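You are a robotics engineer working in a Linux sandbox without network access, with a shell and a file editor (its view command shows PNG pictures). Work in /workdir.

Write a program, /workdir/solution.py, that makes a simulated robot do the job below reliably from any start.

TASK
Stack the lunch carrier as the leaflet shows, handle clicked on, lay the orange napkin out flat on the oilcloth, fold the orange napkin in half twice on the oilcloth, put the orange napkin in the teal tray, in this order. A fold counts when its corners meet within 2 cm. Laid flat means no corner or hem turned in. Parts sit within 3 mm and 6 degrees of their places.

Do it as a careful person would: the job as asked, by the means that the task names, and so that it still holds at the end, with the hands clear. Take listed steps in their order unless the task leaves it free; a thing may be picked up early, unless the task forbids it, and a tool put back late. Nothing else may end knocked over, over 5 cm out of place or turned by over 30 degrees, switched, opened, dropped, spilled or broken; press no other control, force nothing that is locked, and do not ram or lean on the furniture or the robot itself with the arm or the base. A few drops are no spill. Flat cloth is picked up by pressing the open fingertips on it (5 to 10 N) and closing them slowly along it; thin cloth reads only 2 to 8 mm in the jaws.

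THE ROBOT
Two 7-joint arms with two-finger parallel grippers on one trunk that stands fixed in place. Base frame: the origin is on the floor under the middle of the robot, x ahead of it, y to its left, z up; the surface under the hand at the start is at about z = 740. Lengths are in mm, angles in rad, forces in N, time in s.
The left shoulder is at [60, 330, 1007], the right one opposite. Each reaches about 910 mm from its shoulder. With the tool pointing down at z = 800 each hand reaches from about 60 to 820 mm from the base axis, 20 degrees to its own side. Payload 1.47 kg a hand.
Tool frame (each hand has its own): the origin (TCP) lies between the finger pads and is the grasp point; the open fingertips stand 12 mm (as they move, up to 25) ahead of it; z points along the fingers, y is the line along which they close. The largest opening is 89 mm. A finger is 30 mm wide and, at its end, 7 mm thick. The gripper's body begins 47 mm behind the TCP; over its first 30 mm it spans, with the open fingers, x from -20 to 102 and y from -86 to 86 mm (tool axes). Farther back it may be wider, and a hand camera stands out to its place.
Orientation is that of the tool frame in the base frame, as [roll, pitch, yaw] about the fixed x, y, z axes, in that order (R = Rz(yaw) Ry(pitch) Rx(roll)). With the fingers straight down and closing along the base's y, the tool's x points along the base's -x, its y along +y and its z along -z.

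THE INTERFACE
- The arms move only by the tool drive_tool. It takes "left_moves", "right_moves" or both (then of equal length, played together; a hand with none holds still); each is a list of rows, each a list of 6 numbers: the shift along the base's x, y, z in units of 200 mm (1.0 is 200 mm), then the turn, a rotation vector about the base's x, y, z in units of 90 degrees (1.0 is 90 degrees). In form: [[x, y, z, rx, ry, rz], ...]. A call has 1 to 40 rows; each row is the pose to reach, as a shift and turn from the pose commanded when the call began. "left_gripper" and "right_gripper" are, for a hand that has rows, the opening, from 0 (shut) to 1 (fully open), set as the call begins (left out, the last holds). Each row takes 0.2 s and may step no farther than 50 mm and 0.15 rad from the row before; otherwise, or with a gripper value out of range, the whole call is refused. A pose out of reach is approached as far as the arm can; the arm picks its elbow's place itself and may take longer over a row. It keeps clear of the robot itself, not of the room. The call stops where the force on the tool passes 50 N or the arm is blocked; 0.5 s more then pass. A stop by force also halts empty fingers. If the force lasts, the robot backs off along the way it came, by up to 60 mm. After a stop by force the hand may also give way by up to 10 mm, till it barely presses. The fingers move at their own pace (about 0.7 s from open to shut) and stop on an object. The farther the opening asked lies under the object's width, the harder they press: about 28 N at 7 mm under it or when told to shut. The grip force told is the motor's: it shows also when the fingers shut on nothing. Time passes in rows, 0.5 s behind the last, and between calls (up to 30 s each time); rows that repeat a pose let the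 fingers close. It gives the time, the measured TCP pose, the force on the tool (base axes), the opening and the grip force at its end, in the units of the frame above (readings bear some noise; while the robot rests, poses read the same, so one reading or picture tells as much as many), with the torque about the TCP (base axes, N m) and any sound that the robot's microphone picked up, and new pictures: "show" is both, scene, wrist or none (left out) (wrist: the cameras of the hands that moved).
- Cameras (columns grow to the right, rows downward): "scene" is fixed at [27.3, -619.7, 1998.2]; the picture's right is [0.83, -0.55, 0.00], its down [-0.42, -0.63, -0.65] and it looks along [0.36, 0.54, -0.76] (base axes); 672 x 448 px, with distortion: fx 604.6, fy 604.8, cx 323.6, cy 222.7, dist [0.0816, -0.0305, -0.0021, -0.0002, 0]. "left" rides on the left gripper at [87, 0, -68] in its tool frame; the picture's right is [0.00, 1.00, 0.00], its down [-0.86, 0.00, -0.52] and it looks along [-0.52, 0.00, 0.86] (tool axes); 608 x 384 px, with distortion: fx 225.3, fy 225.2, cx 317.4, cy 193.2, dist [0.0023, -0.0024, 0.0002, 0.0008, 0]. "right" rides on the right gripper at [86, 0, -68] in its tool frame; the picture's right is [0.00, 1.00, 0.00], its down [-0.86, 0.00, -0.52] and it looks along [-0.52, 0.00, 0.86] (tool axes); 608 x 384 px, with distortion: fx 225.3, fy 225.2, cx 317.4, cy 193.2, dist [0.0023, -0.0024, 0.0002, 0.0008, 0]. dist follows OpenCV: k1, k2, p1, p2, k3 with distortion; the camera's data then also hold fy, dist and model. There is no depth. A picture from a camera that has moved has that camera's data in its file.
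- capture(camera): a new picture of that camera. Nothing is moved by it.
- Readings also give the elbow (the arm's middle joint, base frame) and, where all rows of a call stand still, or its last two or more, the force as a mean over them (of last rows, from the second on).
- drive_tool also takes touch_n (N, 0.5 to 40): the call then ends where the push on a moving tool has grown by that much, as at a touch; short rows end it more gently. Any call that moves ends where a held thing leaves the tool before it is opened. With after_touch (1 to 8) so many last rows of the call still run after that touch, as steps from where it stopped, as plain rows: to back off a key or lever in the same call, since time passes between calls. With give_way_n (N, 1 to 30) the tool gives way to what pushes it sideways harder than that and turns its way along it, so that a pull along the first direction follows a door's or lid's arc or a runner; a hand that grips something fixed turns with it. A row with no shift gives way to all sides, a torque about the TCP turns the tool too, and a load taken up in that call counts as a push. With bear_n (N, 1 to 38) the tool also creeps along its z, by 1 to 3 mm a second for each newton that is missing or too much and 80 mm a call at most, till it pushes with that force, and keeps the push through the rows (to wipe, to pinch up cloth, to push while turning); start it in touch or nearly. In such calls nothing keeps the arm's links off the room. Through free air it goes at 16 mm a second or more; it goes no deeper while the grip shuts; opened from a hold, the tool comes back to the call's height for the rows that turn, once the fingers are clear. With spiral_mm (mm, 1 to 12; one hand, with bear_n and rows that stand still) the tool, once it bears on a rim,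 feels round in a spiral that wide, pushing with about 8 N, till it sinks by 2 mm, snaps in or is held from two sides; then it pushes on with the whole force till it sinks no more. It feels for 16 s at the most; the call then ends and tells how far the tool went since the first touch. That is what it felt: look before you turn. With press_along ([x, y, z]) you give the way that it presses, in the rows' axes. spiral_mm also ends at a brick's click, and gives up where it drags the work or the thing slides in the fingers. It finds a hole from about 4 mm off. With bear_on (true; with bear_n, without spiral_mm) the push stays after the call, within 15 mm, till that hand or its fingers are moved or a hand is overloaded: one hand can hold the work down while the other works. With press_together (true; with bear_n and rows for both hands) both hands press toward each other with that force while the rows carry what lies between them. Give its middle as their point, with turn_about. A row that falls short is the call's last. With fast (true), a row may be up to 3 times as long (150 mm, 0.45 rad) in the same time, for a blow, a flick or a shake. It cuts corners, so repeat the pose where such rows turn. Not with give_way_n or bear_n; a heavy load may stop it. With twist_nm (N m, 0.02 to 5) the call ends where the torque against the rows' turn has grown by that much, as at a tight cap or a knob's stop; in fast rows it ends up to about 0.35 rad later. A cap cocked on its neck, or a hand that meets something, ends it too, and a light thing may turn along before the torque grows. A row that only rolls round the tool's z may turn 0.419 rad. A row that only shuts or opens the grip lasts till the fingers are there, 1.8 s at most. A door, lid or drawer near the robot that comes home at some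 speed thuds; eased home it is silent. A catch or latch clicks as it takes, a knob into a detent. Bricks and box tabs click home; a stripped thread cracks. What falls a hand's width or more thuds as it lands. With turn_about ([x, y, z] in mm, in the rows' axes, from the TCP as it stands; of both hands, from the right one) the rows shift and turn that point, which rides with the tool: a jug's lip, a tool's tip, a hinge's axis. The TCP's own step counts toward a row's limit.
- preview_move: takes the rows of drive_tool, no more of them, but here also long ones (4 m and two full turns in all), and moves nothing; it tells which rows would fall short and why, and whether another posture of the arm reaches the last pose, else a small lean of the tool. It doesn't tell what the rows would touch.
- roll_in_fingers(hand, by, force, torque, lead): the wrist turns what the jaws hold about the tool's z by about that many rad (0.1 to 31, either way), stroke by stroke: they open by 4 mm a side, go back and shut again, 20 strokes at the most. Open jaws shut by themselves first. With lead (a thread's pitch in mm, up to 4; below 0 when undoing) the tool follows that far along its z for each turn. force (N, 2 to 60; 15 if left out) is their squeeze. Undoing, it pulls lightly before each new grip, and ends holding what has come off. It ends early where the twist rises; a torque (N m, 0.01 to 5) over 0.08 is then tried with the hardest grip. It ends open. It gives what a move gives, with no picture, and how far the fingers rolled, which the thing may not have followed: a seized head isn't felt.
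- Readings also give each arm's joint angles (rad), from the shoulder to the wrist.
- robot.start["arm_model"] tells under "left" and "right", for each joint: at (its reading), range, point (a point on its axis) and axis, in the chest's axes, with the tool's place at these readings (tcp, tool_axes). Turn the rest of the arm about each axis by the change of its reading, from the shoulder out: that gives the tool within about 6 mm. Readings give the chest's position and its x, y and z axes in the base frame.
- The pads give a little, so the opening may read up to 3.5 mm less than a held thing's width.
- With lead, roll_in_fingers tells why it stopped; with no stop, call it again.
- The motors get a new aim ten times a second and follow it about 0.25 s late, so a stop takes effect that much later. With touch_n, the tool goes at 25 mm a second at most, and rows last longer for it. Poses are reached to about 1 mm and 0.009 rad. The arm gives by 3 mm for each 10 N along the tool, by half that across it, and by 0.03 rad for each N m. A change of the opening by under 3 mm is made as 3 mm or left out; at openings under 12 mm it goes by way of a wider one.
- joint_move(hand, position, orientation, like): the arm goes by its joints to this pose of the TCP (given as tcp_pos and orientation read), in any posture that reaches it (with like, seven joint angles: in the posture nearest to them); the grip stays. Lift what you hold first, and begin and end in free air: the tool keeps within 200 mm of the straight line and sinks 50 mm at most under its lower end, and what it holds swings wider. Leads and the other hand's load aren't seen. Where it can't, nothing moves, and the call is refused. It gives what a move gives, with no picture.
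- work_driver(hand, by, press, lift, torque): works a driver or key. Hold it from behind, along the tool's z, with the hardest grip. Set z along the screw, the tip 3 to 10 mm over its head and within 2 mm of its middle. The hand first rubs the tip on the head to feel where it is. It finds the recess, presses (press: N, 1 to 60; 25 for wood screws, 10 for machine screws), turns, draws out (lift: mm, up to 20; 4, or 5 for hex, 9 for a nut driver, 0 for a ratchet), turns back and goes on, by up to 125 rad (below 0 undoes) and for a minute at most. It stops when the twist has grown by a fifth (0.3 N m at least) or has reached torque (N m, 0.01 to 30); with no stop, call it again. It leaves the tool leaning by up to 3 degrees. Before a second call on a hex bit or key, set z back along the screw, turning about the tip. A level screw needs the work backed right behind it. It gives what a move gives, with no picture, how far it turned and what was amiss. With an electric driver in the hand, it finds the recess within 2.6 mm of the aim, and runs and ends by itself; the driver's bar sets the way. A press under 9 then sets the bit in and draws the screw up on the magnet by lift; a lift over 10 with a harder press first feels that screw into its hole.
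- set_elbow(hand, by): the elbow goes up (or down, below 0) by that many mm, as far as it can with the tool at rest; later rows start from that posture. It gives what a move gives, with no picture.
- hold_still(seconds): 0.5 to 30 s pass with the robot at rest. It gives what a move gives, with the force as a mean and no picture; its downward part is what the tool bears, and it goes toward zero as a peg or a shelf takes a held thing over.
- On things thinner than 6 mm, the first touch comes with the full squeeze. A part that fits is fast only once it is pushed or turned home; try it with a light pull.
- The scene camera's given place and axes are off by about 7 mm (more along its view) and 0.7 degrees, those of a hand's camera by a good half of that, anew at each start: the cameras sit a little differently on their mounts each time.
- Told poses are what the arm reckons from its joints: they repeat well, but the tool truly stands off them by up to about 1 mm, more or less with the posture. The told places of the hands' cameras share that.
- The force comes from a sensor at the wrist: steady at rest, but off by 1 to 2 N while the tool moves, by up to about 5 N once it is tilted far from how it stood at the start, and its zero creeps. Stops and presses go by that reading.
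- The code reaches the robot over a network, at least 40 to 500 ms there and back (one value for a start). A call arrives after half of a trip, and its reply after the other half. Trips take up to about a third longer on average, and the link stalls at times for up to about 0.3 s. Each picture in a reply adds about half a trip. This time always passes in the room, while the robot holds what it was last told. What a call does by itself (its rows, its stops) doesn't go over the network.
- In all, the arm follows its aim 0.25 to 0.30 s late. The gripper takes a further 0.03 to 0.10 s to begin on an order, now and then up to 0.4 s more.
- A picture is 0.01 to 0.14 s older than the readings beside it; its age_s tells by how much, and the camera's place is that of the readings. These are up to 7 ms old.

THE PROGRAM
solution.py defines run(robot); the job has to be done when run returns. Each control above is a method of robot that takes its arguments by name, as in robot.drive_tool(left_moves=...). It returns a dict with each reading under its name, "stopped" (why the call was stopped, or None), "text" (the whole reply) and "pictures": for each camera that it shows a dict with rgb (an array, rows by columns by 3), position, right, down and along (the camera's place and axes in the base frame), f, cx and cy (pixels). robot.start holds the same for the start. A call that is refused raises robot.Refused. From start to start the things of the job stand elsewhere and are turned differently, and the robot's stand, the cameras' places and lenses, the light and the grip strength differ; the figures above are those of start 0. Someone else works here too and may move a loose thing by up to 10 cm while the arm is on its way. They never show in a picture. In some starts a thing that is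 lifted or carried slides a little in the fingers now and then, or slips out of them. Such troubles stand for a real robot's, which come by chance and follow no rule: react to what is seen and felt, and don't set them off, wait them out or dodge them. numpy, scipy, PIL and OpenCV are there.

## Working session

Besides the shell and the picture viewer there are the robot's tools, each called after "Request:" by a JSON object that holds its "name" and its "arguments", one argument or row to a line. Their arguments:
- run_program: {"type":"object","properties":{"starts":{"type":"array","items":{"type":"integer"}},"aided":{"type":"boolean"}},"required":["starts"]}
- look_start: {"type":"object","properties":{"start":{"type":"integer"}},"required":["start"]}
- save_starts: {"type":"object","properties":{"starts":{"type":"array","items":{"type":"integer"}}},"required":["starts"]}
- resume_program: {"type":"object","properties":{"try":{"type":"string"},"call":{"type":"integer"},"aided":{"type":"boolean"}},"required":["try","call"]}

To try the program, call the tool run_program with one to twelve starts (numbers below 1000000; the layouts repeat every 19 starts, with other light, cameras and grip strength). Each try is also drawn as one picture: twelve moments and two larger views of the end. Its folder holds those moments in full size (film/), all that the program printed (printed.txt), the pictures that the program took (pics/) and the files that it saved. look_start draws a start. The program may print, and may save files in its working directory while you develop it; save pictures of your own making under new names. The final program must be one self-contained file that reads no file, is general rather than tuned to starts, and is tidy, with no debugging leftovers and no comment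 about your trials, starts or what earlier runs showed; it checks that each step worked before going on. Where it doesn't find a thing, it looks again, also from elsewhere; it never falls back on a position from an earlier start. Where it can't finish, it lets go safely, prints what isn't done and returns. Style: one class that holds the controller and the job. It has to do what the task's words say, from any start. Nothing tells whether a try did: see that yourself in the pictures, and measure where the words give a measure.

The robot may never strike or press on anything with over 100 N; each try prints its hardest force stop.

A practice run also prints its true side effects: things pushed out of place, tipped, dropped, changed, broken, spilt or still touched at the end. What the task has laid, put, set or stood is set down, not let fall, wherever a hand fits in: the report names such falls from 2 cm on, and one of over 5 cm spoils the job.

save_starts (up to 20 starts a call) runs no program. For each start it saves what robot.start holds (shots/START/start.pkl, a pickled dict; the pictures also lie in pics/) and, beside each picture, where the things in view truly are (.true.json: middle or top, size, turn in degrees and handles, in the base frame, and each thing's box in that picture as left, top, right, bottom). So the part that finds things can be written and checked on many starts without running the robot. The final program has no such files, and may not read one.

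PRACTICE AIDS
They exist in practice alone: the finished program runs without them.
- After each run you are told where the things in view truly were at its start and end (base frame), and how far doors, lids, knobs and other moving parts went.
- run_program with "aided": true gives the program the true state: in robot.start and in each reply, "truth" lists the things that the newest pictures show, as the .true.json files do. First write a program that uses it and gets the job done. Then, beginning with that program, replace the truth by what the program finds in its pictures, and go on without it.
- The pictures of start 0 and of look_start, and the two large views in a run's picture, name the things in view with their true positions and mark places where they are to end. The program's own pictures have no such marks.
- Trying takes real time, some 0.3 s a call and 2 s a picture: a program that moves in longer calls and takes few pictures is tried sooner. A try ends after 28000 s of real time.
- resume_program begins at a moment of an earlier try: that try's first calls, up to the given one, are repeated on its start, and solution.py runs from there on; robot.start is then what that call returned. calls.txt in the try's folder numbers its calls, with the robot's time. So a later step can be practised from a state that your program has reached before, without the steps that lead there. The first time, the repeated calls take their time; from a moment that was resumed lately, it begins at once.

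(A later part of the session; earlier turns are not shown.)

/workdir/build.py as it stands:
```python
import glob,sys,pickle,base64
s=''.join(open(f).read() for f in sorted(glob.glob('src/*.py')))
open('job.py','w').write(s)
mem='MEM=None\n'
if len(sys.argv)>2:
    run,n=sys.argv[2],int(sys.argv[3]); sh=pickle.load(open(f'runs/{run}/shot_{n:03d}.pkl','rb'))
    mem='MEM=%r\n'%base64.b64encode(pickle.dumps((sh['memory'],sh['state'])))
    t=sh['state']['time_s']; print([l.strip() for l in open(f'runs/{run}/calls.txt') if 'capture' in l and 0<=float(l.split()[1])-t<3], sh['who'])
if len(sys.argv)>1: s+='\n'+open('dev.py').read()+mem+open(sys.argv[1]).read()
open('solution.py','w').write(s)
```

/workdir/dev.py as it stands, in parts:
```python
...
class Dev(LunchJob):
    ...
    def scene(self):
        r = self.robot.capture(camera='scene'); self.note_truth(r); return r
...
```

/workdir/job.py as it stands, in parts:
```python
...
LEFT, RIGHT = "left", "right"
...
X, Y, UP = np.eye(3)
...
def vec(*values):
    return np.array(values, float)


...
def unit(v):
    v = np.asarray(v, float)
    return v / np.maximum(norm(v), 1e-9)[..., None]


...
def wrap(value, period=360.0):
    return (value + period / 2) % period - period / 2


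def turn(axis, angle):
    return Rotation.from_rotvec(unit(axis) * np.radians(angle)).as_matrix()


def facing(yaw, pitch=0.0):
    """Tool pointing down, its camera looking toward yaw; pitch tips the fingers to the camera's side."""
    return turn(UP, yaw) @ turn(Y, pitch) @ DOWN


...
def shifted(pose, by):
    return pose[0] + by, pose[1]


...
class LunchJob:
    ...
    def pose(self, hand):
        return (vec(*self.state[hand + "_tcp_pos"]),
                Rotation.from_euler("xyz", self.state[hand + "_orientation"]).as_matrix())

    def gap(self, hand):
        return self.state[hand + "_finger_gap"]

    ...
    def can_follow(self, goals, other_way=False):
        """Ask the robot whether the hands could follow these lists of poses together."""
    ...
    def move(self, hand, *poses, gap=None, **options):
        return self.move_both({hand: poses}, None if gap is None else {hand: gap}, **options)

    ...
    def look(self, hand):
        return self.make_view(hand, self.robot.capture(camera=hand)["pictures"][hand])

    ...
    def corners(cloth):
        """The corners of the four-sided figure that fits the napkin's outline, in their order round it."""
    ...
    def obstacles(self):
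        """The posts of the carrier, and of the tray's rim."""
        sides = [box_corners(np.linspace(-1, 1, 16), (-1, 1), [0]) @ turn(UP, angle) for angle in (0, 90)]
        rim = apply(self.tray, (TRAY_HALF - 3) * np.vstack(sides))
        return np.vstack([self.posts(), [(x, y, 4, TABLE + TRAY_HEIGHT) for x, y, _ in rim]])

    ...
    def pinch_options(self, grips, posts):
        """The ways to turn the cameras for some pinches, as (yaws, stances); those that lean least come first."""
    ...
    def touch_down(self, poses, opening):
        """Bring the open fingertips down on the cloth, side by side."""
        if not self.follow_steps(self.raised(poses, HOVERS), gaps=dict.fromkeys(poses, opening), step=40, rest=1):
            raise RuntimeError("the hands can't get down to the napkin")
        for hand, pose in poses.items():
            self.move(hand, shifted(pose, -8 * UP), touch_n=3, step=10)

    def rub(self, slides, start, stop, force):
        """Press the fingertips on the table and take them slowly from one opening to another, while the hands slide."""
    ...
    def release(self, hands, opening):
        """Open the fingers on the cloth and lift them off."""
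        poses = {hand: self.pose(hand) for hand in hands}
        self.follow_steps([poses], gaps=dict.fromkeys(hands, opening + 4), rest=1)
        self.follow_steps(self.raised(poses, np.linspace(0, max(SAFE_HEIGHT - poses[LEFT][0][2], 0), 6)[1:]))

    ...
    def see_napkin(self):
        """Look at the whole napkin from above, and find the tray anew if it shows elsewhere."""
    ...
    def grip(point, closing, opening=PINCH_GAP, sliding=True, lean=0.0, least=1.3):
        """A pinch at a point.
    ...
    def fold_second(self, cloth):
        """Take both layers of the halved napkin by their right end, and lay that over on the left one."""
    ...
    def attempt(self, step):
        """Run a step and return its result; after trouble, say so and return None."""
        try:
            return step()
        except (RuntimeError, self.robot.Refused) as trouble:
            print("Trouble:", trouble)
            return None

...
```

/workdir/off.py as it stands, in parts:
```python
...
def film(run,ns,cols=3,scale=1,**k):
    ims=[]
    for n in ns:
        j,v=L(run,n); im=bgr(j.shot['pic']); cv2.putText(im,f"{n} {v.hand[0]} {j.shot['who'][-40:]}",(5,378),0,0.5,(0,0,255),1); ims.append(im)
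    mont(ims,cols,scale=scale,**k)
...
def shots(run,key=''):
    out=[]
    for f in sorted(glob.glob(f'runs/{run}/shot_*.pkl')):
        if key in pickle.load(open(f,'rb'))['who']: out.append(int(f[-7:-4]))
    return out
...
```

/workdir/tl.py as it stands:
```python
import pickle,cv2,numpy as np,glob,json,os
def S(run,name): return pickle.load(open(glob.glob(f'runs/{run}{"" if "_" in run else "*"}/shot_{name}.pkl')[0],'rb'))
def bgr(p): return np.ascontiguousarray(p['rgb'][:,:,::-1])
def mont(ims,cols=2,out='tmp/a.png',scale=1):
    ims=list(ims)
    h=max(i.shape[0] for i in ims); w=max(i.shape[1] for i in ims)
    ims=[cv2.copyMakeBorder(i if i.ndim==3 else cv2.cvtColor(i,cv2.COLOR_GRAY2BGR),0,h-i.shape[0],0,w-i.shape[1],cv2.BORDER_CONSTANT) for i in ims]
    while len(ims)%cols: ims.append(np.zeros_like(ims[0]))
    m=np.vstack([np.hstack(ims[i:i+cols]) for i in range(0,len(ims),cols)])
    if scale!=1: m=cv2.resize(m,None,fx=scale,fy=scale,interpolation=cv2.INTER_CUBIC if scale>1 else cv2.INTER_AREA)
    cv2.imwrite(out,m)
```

View /workdir/tmp/a.png

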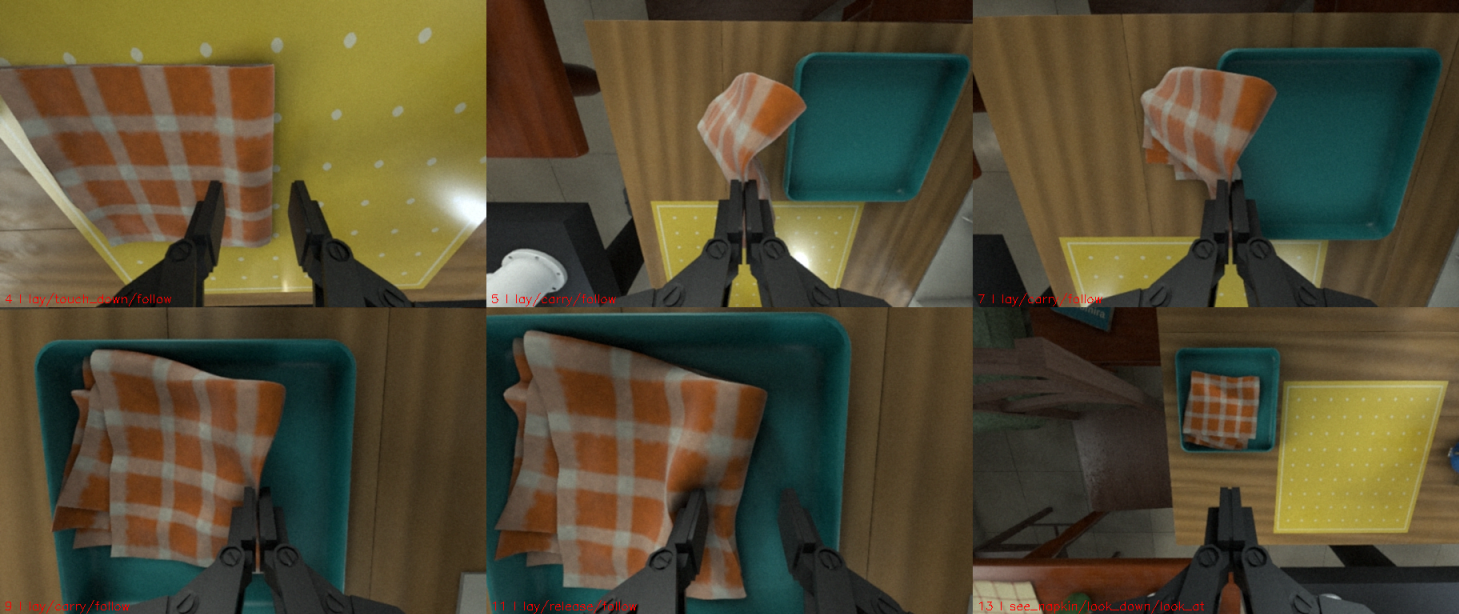

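```bash
cd /workdir && cat > x_c4.py <<'EOF'
def run(robot):
    j=Dev(robot)
    def cs():
        j.scene(); return (np.array(j.T['orange napkin']['own_corners'])-j.oilcloth[0])[[0,3,2,1]].round().astype(int).tolist()
    j.attempt(lambda:j.fold_second(j.see_napkin())); print(cs())
    for lean,force,d,opening in VAR:
        c=j.see_napkin(); q=sorted(j.corners(c),key=lambda p:p[1]); a,b=sorted(q[2:],key=lambda p:p[0]); u=np.cross(unit(b-a),UP)
        g=j.grip(a+60*unit(b-a)+(d-opening/2)*u,u,opening,lean=lean)
        yaws,pinch=[o for o in j.pinch_options({LEFT:g},j.obstacles()) if abs(wrap(o[0][LEFT]-180))<90][0]
        j.touch_down(pinch,opening); sl=g.held-g.point-opening/2*np.sin(np.radians(lean))*UP
        tq=[]; dr=j.drive
        def drive(**a):
            s=dr(**a); tq.append(round(-1000*(vec(*j.state['left_wrist_torque'])@np.cross(UP,u))/max(j.force(LEFT)[2],1))); return s
        j.drive=drive; j.rub({LEFT:sl},opening,0,force); j.drive=dr
        p=j.pose(LEFT); j.move(LEFT,shifted(p,8*u+25*UP),shifted(p,40*u+55*UP),step=12,rest=3)
        print((lean,force,d,opening),'lever',tq,'gap',j.gap(LEFT),cs()); j.look(LEFT)
        j.move(LEFT,shifted(p,8*u+25*UP),shifted(p,3*UP),step=12,rest=1); j.rub({LEFT:-sl},0,opening+2,3); j.release([LEFT],opening); print('   after',cs())
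VAR=[(2.5,10,35,46),(0,10,35,46),(3.5,14,35,46),(2,10,50,62)]
EOF
python build.py x_c4.py 048_start41 45
```

```text
['289 493.3 s capture'] see_napkin/look_down/look_at
```

Request:
{"name": "resume_program", "arguments": {
  "try": "048_start41",
  "call": 289,
  "aided": true
}}

```text
start 41: the program ran to its end; ended at 647 s after 110 calls; force stops 0; side effects: none; picture: runs/058_start41/film.png
truly, at the start (base frame, mm): lunch carrier middle [553.0, 26.0, 835.0], turned -94.0 degrees; red lunch pot middle [391.0, 54.0, 767.0], turned -91.0 degrees; yellow lunch pot middle [702.0, 20.0, 767.0], turned -90.0 degrees; carrier lid middle [470.0, -132.0, 754.0], turned -90.0 degrees; lunch spoon middle [637.0, -163.0, 746.0], turned 90.0 degrees; carrier handle middle [678.0, -116.0, 755.0], turned 4.0 degrees; orange napkin middle [420.0, 675.0, 764.0], its own corners [[457.0, 668.0, 740.0], [424.0, 562.0, 741.0], [458.0, 679.0, 787.0], [386.0, 810.0, 743.0]], 20% lying open; oilcloth top [540.0, 320.0, 740.0], turned -90.0 degrees; lunch tray top [690.0, 640.0, 744.0], turned -90.0 degrees; red stave middle [568.0, -267.0, 814.0], turned -90.0 degrees; blue stave middle [614.0, -267.0, 814.0], turned -90.0 degrees; teal tray middle [690.0, 640.0, 755.0], turned -90.0 degrees; white stave middle [660.0, -267.0, 814.0], turned -90.0 degrees; blue stave middle [568.0, -345.0, 814.0], turned -90.0 degrees
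truly, at the end (base frame, mm): lunch carrier middle [552.0, 26.0, 835.0], turned -95.0 degrees; red lunch pot middle [569.0, 26.0, 815.0], turned -95.0 degrees; yellow lunch pot middle [570.0, 26.0, 863.0], turned -95.0 degrees; carrier lid middle [571.0, 26.0, 898.0], turned 15.0 degrees; lunch spoon middle [489.0, 31.0, 819.0], turned -95.0 degrees; carrier handle middle [569.0, 25.0, 932.0], turned 85.0 degrees; orange napkin middle [533.0, 429.0, 744.0], its own corners [[492.0, 512.0, 764.0], [490.0, 524.0, 741.0], [507.0, 521.0, 746.0], [499.0, 521.0, 757.0]], 26% lying open; oilcloth top [540.0, 320.0, 740.0], turned -90.0 degrees; lunch tray top [690.0, 640.0, 744.0], turned -90.0 degrees; white stave middle [568.0, -423.0, 814.0], turned -90.0 degrees; blue stave middle [568.0, -345.0, 814.0], turned -90.0 degrees; tension hoop middle [444.0, -333.0, 748.0], turned -60.0 degrees; drum base middle [544.0, -595.0, 840.0], turned -90.0 degrees; blue stave middle [660.0, -423.0, 814.0], turned -90.0 degrees; teal tray middle [690.0, 640.0, 755.0], turned -90.0 degrees; red stave middle [568.0, -267.0, 814.0], turned -90.0 degrees
[[-76, 159, 10], [-77, 165, 2], [-78, 163, 2], [-75, 162, 1]]
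(2.5, 10, 35, 46) lever [5, 6, 10, 5, 7] gap 3.1 [[-75, 88, 85], [-59, 112, 53], [-58, 103, 51], [-68, 146, 11]]
   after [[-70, 177, 19], [-61, 188, 10], [-56, 182, 10], [-70, 186, 1]]
(0, 10, 35, 46) lever [32, 15, 9, 1, 6] gap 2.0 [[-75, 119, 68], [-57, 138, 67], [-49, 160, 49], [-64, 178, 1]]
   after [[-63, 180, 6], [-54, 186, 2], [-50, 190, 2], [-65, 184, 1]]
(3.5, 14, 35, 46) lever [7, -5, 0, 4, 6] gap 3.1 [[-62, 95, 75], [-46, 105, 78], [-41, 108, 70], [-52, 183, 1]]
   after [[-49, 196, 21], [-37, 204, 14], [-29, 208, 18], [-56, 211, 1]]
(2, 10, 50, 62) lever [17, -21, -8, -5, 10, 10] gap 3.6 [[-73, 111, 87], [-66, 124, 93], [-59, 135, 67], [-54, 154, 58]]
   after [[-48, 192, 24], [-41, 201, 17], [-33, 201, 6], [-50, 204, 1]]
```

```bash
cd /workdir && python -c "
from off import *
r='058_start41'; ns=shots(r); print(ns)
film(r,ns[2::2],cols=2,scale=1)"
```

```text
[0, 1, 2, 3, 4, 5, 6, 7, 8]
```

View /workdir/tmp/a.png

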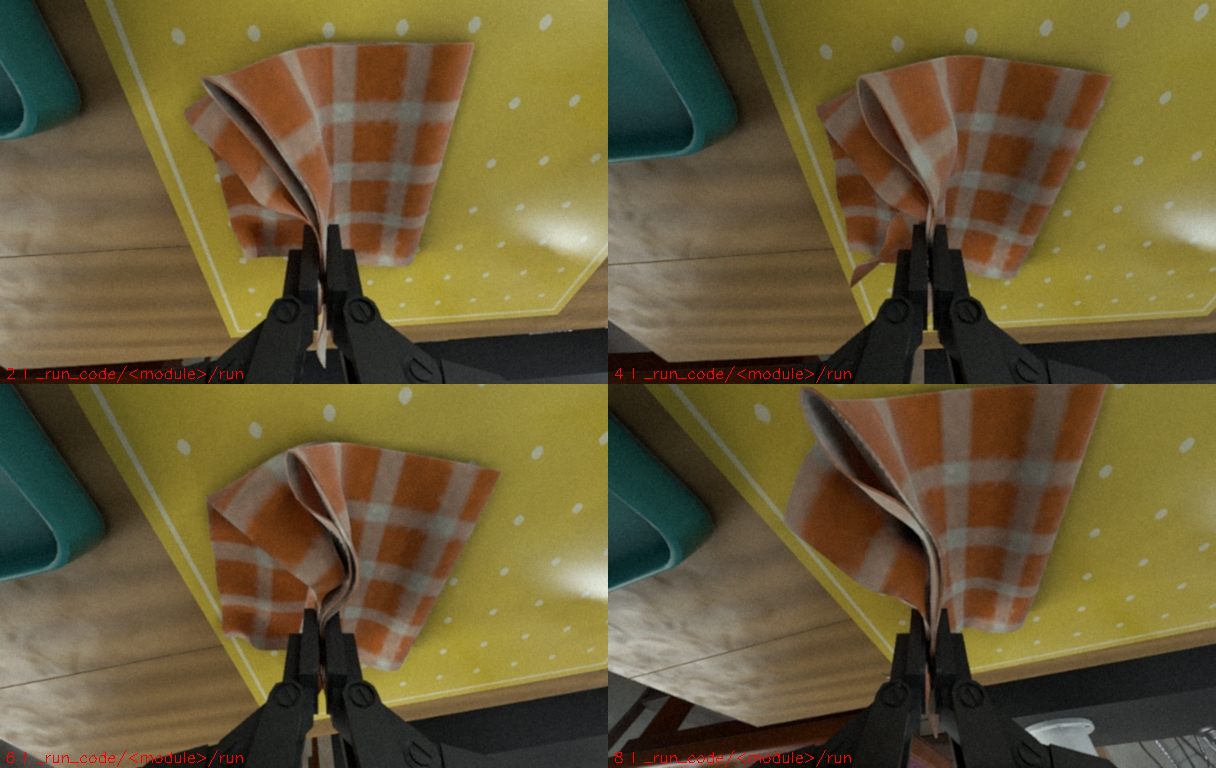

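```bash
cd /workdir && cat > x_c5.py <<'EOF'
def run(robot):
    j=Dev(robot)
    def cs():
        j.scene(); return (np.array(j.T['orange napkin']['own_corners'])-j.oilcloth[0])[[0,3,2,1]].round().astype(int).tolist()
    j.attempt(lambda:j.fold_second(j.see_napkin())); print(cs())
    for y in (300,400,480):
        out=[]
        for lean in (20,30,45):
            for yaw in (90,270):
                p=(vec(300,y,765),turn(Y,-lean)@facing(yaw)); out.append((lean,yaw,j.can_follow({LEFT:[shifted(p,150*UP),p]})))
        print(y,out)
    for force,by in ((2,(-50,0,0)),(4,(-50,0,0))):
        c=j.see_napkin(); by=vec(*by); g=j.grip(j.corners(c).mean(0)+20*unit(by),Y,76,sliding=False); g.held=g.point+by
        _,poses=j.pinch_options({LEFT:g},j.obstacles())[0]
        j.touch_down(poses,76); j.rub({LEFT:by},76,76,force); j.release([LEFT],76); print(force,cs())
    j.see_napkin()
EOF
python build.py x_c5.py 048_start41 45
```

```text
['289 493.3 s capture'] see_napkin/look_down/look_at
```

Request:
{"name": "resume_program", "arguments": {
  "try": "048_start41",
  "call": 289,
  "aided": true
}}

```text
start 41: the program ran to its end; ended at 562 s after 63 calls; force stops 0; side effects: none; picture: runs/059_start41/film.png
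truly, at the start (base frame, mm): lunch carrier middle [553.0, 26.0, 835.0], turned -94.0 degrees; red lunch pot middle [391.0, 54.0, 767.0], turned -91.0 degrees; yellow lunch pot middle [702.0, 20.0, 767.0], turned -90.0 degrees; carrier lid middle [470.0, -132.0, 754.0], turned -90.0 degrees; lunch spoon middle [637.0, -163.0, 746.0], turned 90.0 degrees; carrier handle middle [678.0, -116.0, 755.0], turned 4.0 degrees; orange napkin middle [420.0, 675.0, 764.0], its own corners [[457.0, 668.0, 740.0], [424.0, 562.0, 741.0], [458.0, 679.0, 787.0], [386.0, 810.0, 743.0]], 20% lying open; oilcloth top [540.0, 320.0, 740.0], turned -90.0 degrees; lunch tray top [690.0, 640.0, 744.0], turned -90.0 degrees; red stave middle [568.0, -267.0, 814.0], turned -90.0 degrees; blue stave middle [614.0, -267.0, 814.0], turned -90.0 degrees; teal tray middle [690.0, 640.0, 755.0], turned -90.0 degrees; white stave middle [660.0, -267.0, 814.0], turned -90.0 degrees; blue stave middle [568.0, -345.0, 814.0], turned -90.0 degrees
truly, at the end (base frame, mm): lunch carrier middle [552.0, 26.0, 835.0], turned -95.0 degrees; red lunch pot middle [569.0, 26.0, 815.0], turned -95.0 degrees; yellow lunch pot middle [570.0, 26.0, 863.0], turned -95.0 degrees; carrier lid middle [571.0, 26.0, 898.0], turned 15.0 degrees; lunch spoon middle [489.0, 31.0, 819.0], turned -95.0 degrees; carrier handle middle [569.0, 25.0, 932.0], turned 85.0 degrees; orange napkin middle [436.0, 405.0, 743.0], its own corners [[366.0, 480.0, 749.0], [368.0, 483.0, 741.0], [365.0, 484.0, 742.0], [367.0, 486.0, 742.0]], 26% lying open; oilcloth top [540.0, 320.0, 740.0], turned -90.0 degrees; lunch tray top [690.0, 640.0, 744.0], turned -90.0 degrees; white stave middle [568.0, -423.0, 814.0], turned -90.0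 degrees; blue stave middle [568.0, -345.0, 814.0], turned -90.0 degrees; tension hoop middle [444.0, -333.0, 748.0], turned -60.0 degrees; drum base middle [544.0, -595.0, 840.0], turned -90.0 degrees; blue stave middle [660.0, -423.0, 814.0], turned -90.0 degrees; red stave middle [568.0, -267.0, 814.0], turned -90.0 degrees; red stave middle [660.0, -345.0, 814.0], turned -90.0 degrees
[[-76, 160, 9], [-76, 165, 2], [-78, 164, 2], [-75, 162, 1]]
300 [(20, 90, False), (20, 270, False), (30, 90, False), (30, 270, False), (45, 90, False), (45, 270, False)]
400 [(20, 90, False), (20, 270, False), (30, 90, False), (30, 270, False), (45, 90, False), (45, 270, False)]
480 [(20, 90, True), (20, 270, True), (30, 90, False), (30, 270, True), (45, 90, False), (45, 270, False)]
2 [[-126, 160, 9], [-125, 165, 2], [-127, 164, 2], [-124, 163, 1]]
4 [[-174, 160, 9], [-173, 166, 2], [-175, 164, 2], [-172, 163, 1]]
```

```bash
cd /workdir; ls; wc -l src/*.py; cat src/00_head.py src/10_motion.py
```

```text
bak
build.py
cal0.py
cal1.py
cal2.py
core.py
dev.py
e1.py
exp.py
exp_base.py
fk.py
geo.py
job.py
lg
lib0.py
meas.py
off.py
pics
runs
shots
solution.py
src
start0
sub.py
t1.py
t10.py
t11.py
t12.py
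t13.py
t2.py
t3.py
t4.py
t5.py
t6.py
t7.py
t8.py
t9.py
tl.py
tmp
x_c2.py
x_c3.py
x_c4.py
x_c5.py
x_f2.py
x_full.py
x_par.py
x_tr.py
   265 src/00_head.py
   183 src/10_motion.py
   213 src/20_camera.py
    66 src/30_edges.py
   195 src/40_parts.py
   324 src/50_carrier.py
   183 src/60_cloth.py
   306 src/70_handling.py
   262 src/80_napkin.py
    42 src/90_run.py
  2039 total
"""Stack the lunch carrier, then spread the napkin, fold it twice and lay it in the tray.

Lengths are in mm and angles in degrees unless a name says otherwise. A pose is a pair
(position, rotation matrix) in the base frame.
"""
from functools import lru_cache
from itertools import combinations, islice, product
from types import SimpleNamespace

import cv2
import numpy as np
from scipy import ndimage
from scipy.optimize import least_squares
from scipy.spatial.transform import Rotation

LEFT, RIGHT = "left", "right"
OTHER = {LEFT: RIGHT, RIGHT: LEFT}
X, Y, UP = np.eye(3)
TABLE, TABLE_EDGE = 740.0, 300.0

# The robot.
SHOULDER = {LEFT: np.array([60.0, 330.0, 1007.0]), RIGHT: np.array([60.0, -330.0, 1007.0])}
ARM_LENGTH, FOREARM, WRIST_OFFSET, WRIST_BULGE, TOOL_LENGTH = 648.0, 351.0, 76.0, 62.0, 247.0
FULL_GAP, FINGER_HALF_WIDTH = 89.0, 14.0
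DOWN = np.diag([-1.0, 1.0, -1.0])
CAMERA_PLACE = np.array([86.5, 0.0, -68.0])
CAMERA_ALONG = np.array([-0.518, 0.0, 0.855])
SAFE_HEIGHT = 1005.0
EASY_JOINTS = (0.0, -0.5, 0.0, 2.2, 0.0, 1.3, 0.0)

# The things of the job.
OILCLOTH_HALF = np.array([200.0, 190.0])
DOT_PITCH = np.array([40.0, 38.0])
POT_RADIUS, POT_HEIGHT, RIM_RADIUS = 55.5, 54.0, 53.3
ROD_OFFSET, ROD_HEIGHT = 68.0, 191.0
SOCKET_OFFSET, SOCKET_HEIGHT = 80.0, 45.0
TIER, HANDLE_FOOT, SPOON_FOOT = 48.0, 177.0, 4.0
# The napkin's plaid: squares to a side, their size and pitch, and how far the outer ones lie from a hem.
NAPKIN = 310.0
SQUARES, SQUARE, PLAID_PITCH, HEM_MARGINS = 8, 27.0, 38.8, np.array([13.8, 24.0])
CARRIER, RED, YELLOW, LID, HANDLE, SPOON = "carrier", "red pot", "yellow pot", "lid", "handle", "spoon"

# How the inside of an edge differs from its outside.
ANY, DARK, REDDISH, GREEN = range(4)


def vec(*values):
    return np.array(values, float)


def norm(v):
    return np.linalg.norm(v, axis=-1)


def unit(v):
    v = np.asarray(v, float)
    return v / np.maximum(norm(v), 1e-9)[..., None]


def at_height(point, z):
    return vec(point[0], point[1], z)


def heading(v):
    return np.degrees(np.arctan2(v[1], v[0]))


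def toward(angle):
    return vec(np.cos(np.radians(angle)), np.sin(np.radians(angle)), 0.0)


def wrap(value, period=360.0):
    return (value + period / 2) % period - period / 2


def turn(axis, angle):
    return Rotation.from_rotvec(unit(axis) * np.radians(angle)).as_matrix()


def facing(yaw, pitch=0.0):
    """Tool pointing down, its camera looking toward yaw; pitch tips the fingers to the camera's side."""
    return turn(UP, yaw) @ turn(Y, pitch) @ DOWN


def axes(z, x):
    """Rotation with the given z axis and an x axis as near to x as it can be."""
    y = unit(np.cross(z, x))
    return np.column_stack([np.cross(y, unit(z)), y, unit(z)])


def apply(pose, points):
    return np.asarray(points, float) @ pose[1].T + pose[0]


def chain(a, b):
    return apply(a, b[0]), a[1] @ b[1]


def inverse(pose):
    return -pose[1].T @ pose[0], pose[1].T


def shifted(pose, by):
    return pose[0] + by, pose[1]


def nudged(pose, change):
    """The pose after a shift (first three values) and a turn in rad (last three) along its own axes."""
    return chain(pose, (change[:3], Rotation.from_rotvec(change[3:]).as_matrix()))


def angle_between(a, b):
    return np.degrees(Rotation.from_matrix(a @ b.T).magnitude())


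def poses_between(a, b):
    """Closely spaced poses on the straight way from one pose to another."""
    change = Rotation.from_matrix(b[1] @ a[1].T).as_rotvec()
    return [(a[0] + share * (b[0] - a[0]), Rotation.from_rotvec(share * change).as_matrix() @ a[1])
            for share in np.linspace(0, 1, 2 + int(norm(b[0] - a[0]) / 20 + norm(change) / 0.15))]


def box_corners(xs, ys, zs):
    return np.array([(x, y, z) for x in xs for y in ys for z in zs], float)


def grid(xs, ys, z):
    return np.stack(np.broadcast_arrays(np.asarray(xs, float)[:, None], np.asarray(ys, float)[None, :], z), -1)


def edge_rows(points, tangents, tube=0.0, section=(0, 0), contrast=ANY, end=(0, 0, 0)):
    """Samples of an edge; seen from above, its outside lies to the right of the tangent.

    The edge may be the outline of a bar with a rounding radius (tube) and a half width and height (section).
    The edge across a bar's end gives the way that the end faces.
    """
    tangents = tangents + 0 * points
    up = np.where(abs(tangents[:, 2:]) > 0.9, Y, UP)
    return np.column_stack([points, tangents, section[0] * np.cross(tangents, up), section[1] * up,
                            np.tile([*end, tube, contrast], (len(points), 1))])


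def ring(radius, count):
    return radius * np.array([toward(angle) for angle in np.arange(count) * 360 / count])


def circle_edge(centre, radius, count, sense=1, **profile):
    return edge_rows(centre + ring(radius, count), np.cross(UP, ring(sense, count)), **profile)


def line_edge(start, stop, count, **profile):
    return edge_rows(np.linspace(start, stop, 2 * count + 1)[1::2], unit(np.subtract(stop, start)), **profile)


def both_sides(start, stop, count, **profile):
    return np.vstack([line_edge(start, stop, count, **profile), line_edge(stop, start, count, **profile)])


def shape(*edges, body_height=-np.inf):
    """The edges of a part in its own frame; a pot-wide body of this height may hide some."""
    return SimpleNamespace(edges=np.vstack(edges), body_height=body_height)


def rim_edges(foot):
    return np.vstack([circle_edge((foot + 52.8) * UP, RIM_RADIUS, 48, sense, section=(1.45, 1.1), contrast=DARK)
                      for sense in (1, -1)])


def ear_edges(z):
    """The two flat ears that take the rods, along x."""
    corners = vec((59, -11, 0), (79, -11, 0), (79, 11, 0), (59, 11, 0))
    return np.vstack([line_edge(side * a + z * UP, side * b + z * UP, 8)
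                      for side in (1, -1) for a, b in zip(corners, corners[1:])])


def rod_edges(z):
    """The topmost ears, at a height, and the rods above them."""
    rods = [both_sides((x, 0, z + 12), (x, 0, ROD_HEIGHT - 12), int((ROD_HEIGHT - z) / 10), tube=3)
            for x in (ROD_OFFSET, -ROD_OFFSET)]
    return np.vstack(rods + [ear_edges(z)])


def knob_edges(foot):
    return circle_edge((foot + 26) * UP, 8.8, 12, tube=2, contrast=DARK)


def disc_edges(foot):
    return circle_edge((foot + 7.6) * UP, 55.2, 48, tube=1)


def bar_edges(foot):
    """The handle's bar, along x; the caps under it end at its foot."""
    middle, profile = (foot + 22) * UP, dict(tube=4.5, contrast=REDDISH)
    ends = [line_edge(middle + 72.5 * x - 4 * along, middle + 72.5 * x + 4 * along, 8, section=(0, 3.3), end=x, **profile)
            for x in (X, -X) for along in (Y, UP)]
    return np.vstack(ends + [both_sides(middle - 72 * X, middle + 72 * X, 24, section=(4.2, 3.3), **profile)])


def grip_edges():
    """The spoon's green grip, which rises along z from its end."""
    ends = [line_edge(4 * UP - 2 * along, 4 * UP + 2 * along, 5, tube=4, contrast=GREEN, end=-UP) for along in (X, Y)]
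    return np.vstack(ends + [both_sides(6 * UP, 82 * UP, 20, tube=6, contrast=GREEN)])


def bowl_edges():
    """The rim of the spoon's bowl, which is wide along x and hollow toward -y."""
    flat = vec((16, 0, 0), (0, 0, 24), (0, 0, 0))
    return edge_rows(ring(1, 24) @ flat + (0, -1, 128), unit(np.cross(UP, ring(1, 24)) @ flat))


RIM = shape(rim_edges(0))
EARS = shape(ear_edges(45.6), body_height=POT_HEIGHT)
POT = shape(RIM.edges, EARS.edges, *[circle_edge(vec(x, 0, 45.6), 4, 8) for x in (ROD_OFFSET, -ROD_OFFSET)],
            body_height=POT_HEIGHT)
DISC, KNOB = shape(disc_edges(0)), shape(knob_edges(0))
SOCKET = shape(circle_edge(vec(0, SOCKET_OFFSET, SOCKET_HEIGHT), 7.5, 16, contrast=DARK))
BAR, GRIP = shape(bar_edges(0)), shape(grip_edges())
SHAPES = {RED: POT, YELLOW: POT, LID: shape(DISC.edges, KNOB.edges), HANDLE: BAR,
          SPOON: shape(GRIP.edges, bowl_edges())}

# Convex pieces that cover what a held part hides from the camera.
POT_BULK = [np.vstack([ring(POT_RADIUS, 24) + z * UP for z in (0, POT_HEIGHT)]),
            box_corners((-79, 79), (-11, 11), (43, 46))]
BULK = {RED: POT_BULK, YELLOW: POT_BULK, LID: [SHAPES[LID].edges[:, :3]],
        HANDLE: [box_corners((-77, 77), (-9, 9), (0, 30))],
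        SPOON: [box_corners((-6, 6), (-6, 6), (0, 104)), box_corners((-16, 16), (-6, 8), (104, 152))]}

# How far a part may be off along and about its own axes when its pose is fitted.
ON_TABLE = (20, 20, 0.3, 0.02, 0.02, 10)
IN_PINCH = (3, 3, 3, 4, 4, 3)

POT_GAP, PINCH_GAP, SLACK_GAP = 24.0, 40.0, 32.0
TRAY_HALF, TRAY_HEIGHT, TRAY_FLOOR = 110.0, 30.0, 4.0
HEADROOM, HOVERS = 35.0, (240, 180, 120, 70, 22)
MOST_LAYS = 70
# Shares of the way along and of the way down, as hanging cloth is laid.
LAY_PATH = ((0, 0), (0.2, 0.05), (0.45, 0.28), (0.72, 0.62), (0.92, 0.9), (1.0, 1.0))
SPOON_WATCH = vec(450, -10, 1010), facing(270, 90)
CALIBRATION_VIEWS = {
    LEFT: [(60, -70, 200, 20), (-90, -30, 280, 10), (0, 110, 110, 20), (0, 0, 250, 10), (-40, 40, 160, 20)],
    RIGHT: [(20, -130, 170, 20), (-150, 20, 110, 15), (-130, -130, 260, 20), (-60, -90, 150, 0), (-60, -90, 230, 20)]}
SEARCH_VIEWS = [(570, -100, 180), (440, -20, 110), (650, -150, 200), (430, -150, 180), (560, 80, 150), (450, 150, 220)]


class LunchJob:
    """The two-arm controller and the job it does."""

    def __init__(self, robot):
        self.robot = robot
        self.state = dict(robot.start)
        self.mount = {LEFT: np.zeros(6), RIGHT: np.zeros(6)}
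        self.oilcloth = None
        self.sound = ""
        self.aim = {}
        self.parts = {}
        self.stack = [CARRIER]
        self.held = {LEFT: None, RIGHT: None}
        self.clicked = False
        self.napkin = None
        self.tray = None
        self.misses = []
        self.last_held = None
        self.chance = np.random.default_rng(0)
        self.slides, self.stalls, self.widest = 0, 0, 0.0

    # ---------------------------------------------------------------- moving the arms

    def pose(self, hand):
        return (vec(*self.state[hand + "_tcp_pos"]),
                Rotation.from_euler("xyz", self.state[hand + "_orientation"]).as_matrix())

    def gap(self, hand):
        return self.state[hand + "_finger_gap"]

    def force(self, hand):
        return vec(*self.state[hand + "_ft_force"])

    @staticmethod
    def tip_length(gap):
        """How far the fingertips stand ahead of the TCP at this opening."""
        return np.sqrt(55.0 ** 2 - (gap / 2 - 9) ** 2) - 30

    @staticmethod
    def lean_and_twist(rotation):
        """Split a tool rotation into a lean from straight down (rotation vector) and a twist, in rad."""
        axis = np.cross(-UP, rotation[:, 2])
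        lean = unit(axis) * np.arctan2(norm(axis), -rotation[2, 2])
        rest = Rotation.from_rotvec(-lean).as_matrix() @ rotation @ DOWN
        return lean, np.arctan2(rest[1, 0], rest[0, 0])

    @staticmethod
    def wrist(hand, pose):
        """Where the forearm ends when the tool has this pose."""
        along = pose[1][:, 2]
        flange = pose[0] - TOOL_LENGTH * along
        back = SHOULDER[hand] - flange
        return flange + WRIST_OFFSET * unit(back - (back @ along) * along)

    def spare_reach(self, hand, pose):
        return ARM_LENGTH - norm(self.wrist(hand, pose) - SHOULDER[hand])

    def spare_twist(self, hand, pose):
        """Roughly how many degrees the last joint stays from its stops at this pose."""
        twist = np.degrees(self.lean_and_twist(pose[1])[1])
        return abs(wrap(twist - heading(pose[0] - SHOULDER[hand])))

    def tracks(self, goals, step, other_way=False):
        """Cut the hands' lists of poses into rows, turning each wrist the way that its last joint should allow."""
        legs = {}
        for hand, poses in goals.items():
            position, rotation = self.pose(hand)
            lean, twist = self.lean_and_twist(rotation)
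            last_joint = self.state[hand + "_joint angles"][6] * (1 if hand == RIGHT else -1)
            middle = twist + last_joint - np.radians(heading(position - SHOULDER[hand]))
            legs[hand] = [np.r_[position, lean, twist]]
            for position, rotation in poses:
                lean, new = self.lean_and_twist(rotation)
                near = twist + wrap(new - twist, 2 * np.pi)
                centre = middle + np.radians(heading(position - SHOULDER[hand]))
                if abs(near - twist) > 0.3:
                    near = centre + wrap(new - centre, 2 * np.pi)
                    near -= other_way * 2 * np.pi * np.sign(near - twist)
                twist = near
                legs[hand].append(np.r_[position, lean, twist])
        rows = {hand: [] for hand in goals}
        for k in range(len(next(iter(goals.values())))):
            changes = {hand: leg[k + 1] - leg[k] for hand, leg in legs.items()}
            count = 1 + int(max(max(norm(d[:3]) / step, (norm(d[3:6]) + abs(d[6])) / max(0.13, step / 350))
                                for d in changes.values()))
            for hand, change in changes.items():
                for q in legs[hand][k] + np.arange(1, count + 1)[:, None] / count * change:
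                    rotation = Rotation.from_rotvec(q[3:6]) * Rotation.from_rotvec(q[6] * UP)
                    rows[hand].append((q[:3], rotation.as_matrix() @ DOWN))
        return rows

    def commanded(self, hand):
        """The pose that the next rows will count from."""
        return self.aim[hand] if hand in self.aim and self.error(hand, self.aim[hand]) < 3 else self.pose(hand)

    def drive(self, **arguments):
        reply = self.robot.drive_tool(**arguments)
        self.state.update(reply)
        self.sound = str(reply.get("heard", ""))
        if reply["stopped"] or "bear_n" in arguments:
            self.aim.clear()
        return reply["stopped"]

    @staticmethod
    def as_rows(origin, track):
        return np.array([np.r_[(p - origin[0]) / 200, Rotation.from_matrix(r @ origin[1].T).as_rotvec() / (np.pi / 2)]
                         for p, r in track])

    def can_follow(self, goals, other_way=False):
        """Ask the robot whether the hands could follow these lists of poses together."""
        rows = {hand + "_moves": self.as_rows(self.commanded(hand), track[::-(len(track) // 40 + 1)][::-1]).tolist()
                for hand, track in self.tracks(goals, 45, other_way).items()}
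        try:
            self.preview = self.robot.preview_move(**rows)["text"]
            return "every row is in reach" in self.preview
        except self.robot.Refused as e:
            self.preview = str(e)
            return False

    def move_both(self, goals, gaps=None, step=45.0, rest=0, other_way=False, **options):
        """Lead the hands through their poses together; returns why the motion stopped early, or None."""
        tracks = {hand: rows + rows[-1:] * rest for hand, rows in self.tracks(goals, step, other_way).items()}
        origin = {hand: self.commanded(hand) for hand in goals}
        arguments = {hand + "_gripper": float(np.clip(gap / FULL_GAP, 0, 1)) for hand, gap in (gaps or {}).items()}
        while any(tracks.values()):
            rows = {hand: self.as_rows(origin[hand], track[:40]) for hand, track in tracks.items()}
            count = min(int(np.cumprod(norm(r[:, 3:]) < 1.6).sum()) for r in rows.values())
            stopped = self.drive(**{hand + "_moves": r[:count].tolist() for hand, r in rows.items()},
                                 **arguments, **options)
            if stopped:
                return stopped
            origin = {hand: track[count - 1] for hand, track in tracks.items()}
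            self.aim.update(origin)
            tracks = {hand: track[count:] for hand, track in tracks.items()}
        return None

    def move(self, hand, *poses, gap=None, **options):
        return self.move_both({hand: poses}, None if gap is None else {hand: gap}, **options)

    def shift(self, hand, by, **options):
        return self.move(hand, shifted(self.pose(hand), by), **options)

    def set_gap(self, hand, gap, rows=1, **options):
        return self.drive(**{hand + "_moves": [[0.0] * 6] * rows, hand + "_gripper": gap / FULL_GAP}, **options)

    def error(self, hand, pose):
        """Distance from a pose, with each degree counted as 2 mm."""
        here = self.pose(hand)
        return max(norm(here[0] - pose[0]), 2 * angle_between(here[1], pose[1]))

    def settle(self, hand, pose, tolerance=1.0):
        """Close in on a pose in free air."""
        for _ in range(3):
            if self.error(hand, pose) < tolerance:
                break
            self.move(hand, pose, step=20, rest=1)

    def within_reach(self, hand, pose):
        """The pose, drawn toward the shoulder as far as the arm needs."""
        inward = unit(at_height(SHOULDER[hand] - pose[0], 0))
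        for _ in range(60):
            if self.spare_reach(hand, pose) > 6:
                break
            pose = shifted(pose, 4 * inward)
        return pose

    def column(self, hand, pose, height):
        """Poses that rise from a pose to a height, as steeply as the arm's reach allows."""
        levels = np.linspace(pose[0][2], height, int(max(height - pose[0][2], 0) / 43) + 2)[1:]
        return [self.within_reach(hand, (at_height(pose[0], z), pose[1])) for z in levels if z > pose[0][2] + 1]

    def go(self, hand, *poses, **options):
        """Move through free air; anything that stops the arm is an error."""
        stopped = self.move(hand, *poses, **options)
        if stopped:
            raise RuntimeError(f"the {hand} arm was stopped: {stopped}")

    def travel(self, hand, pose, height=SAFE_HEIGHT, **options):
        """Go to a pose by way of a height that clears everything on the table."""
        poses = self.column(hand, self.pose(hand), height) + self.column(hand, pose, height)[::-1] + [pose]
        turning = angle_between(pose[1], self.pose(hand)[1]) > 20
        other_way = turning and not self.can_follow({hand: poses}) and self.can_follow({hand: poses}, True)
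        self.go(hand, *poses, rest=2, other_way=other_way, **options)
        if self.error(hand, pose) > 8:
            self.rearrange(hand, pose)

    def rearrange(self, hand, pose):
        """Let the arm take its easiest posture for a pose in free air."""
        if min(pose[0][2], self.pose(hand)[0][2]) < TABLE + 110:
            raise RuntimeError(f"the {hand} arm is too low to take another posture")
        orientation = Rotation.from_matrix(pose[1]).as_euler("xyz").tolist()
        self.state.update(self.robot.joint_move(hand=hand, position=pose[0].tolist(), orientation=orientation,
                                                like=list(EASY_JOINTS)))

    def unwind(self, hand):
        """Bring an elbow that has wandered aside back up, away from the table and the other arm."""
        if abs(self.state[hand + "_joint angles"][2]) > 0.45:
            self.attempt(lambda: self.rearrange(hand, self.pose(hand)))

    def park(self, hand):
        side = np.sign(SHOULDER[hand][1])
        self.travel(hand, (vec(420, 480 * side, SAFE_HEIGHT + 20), facing(180)))
        self.unwind(hand)
```

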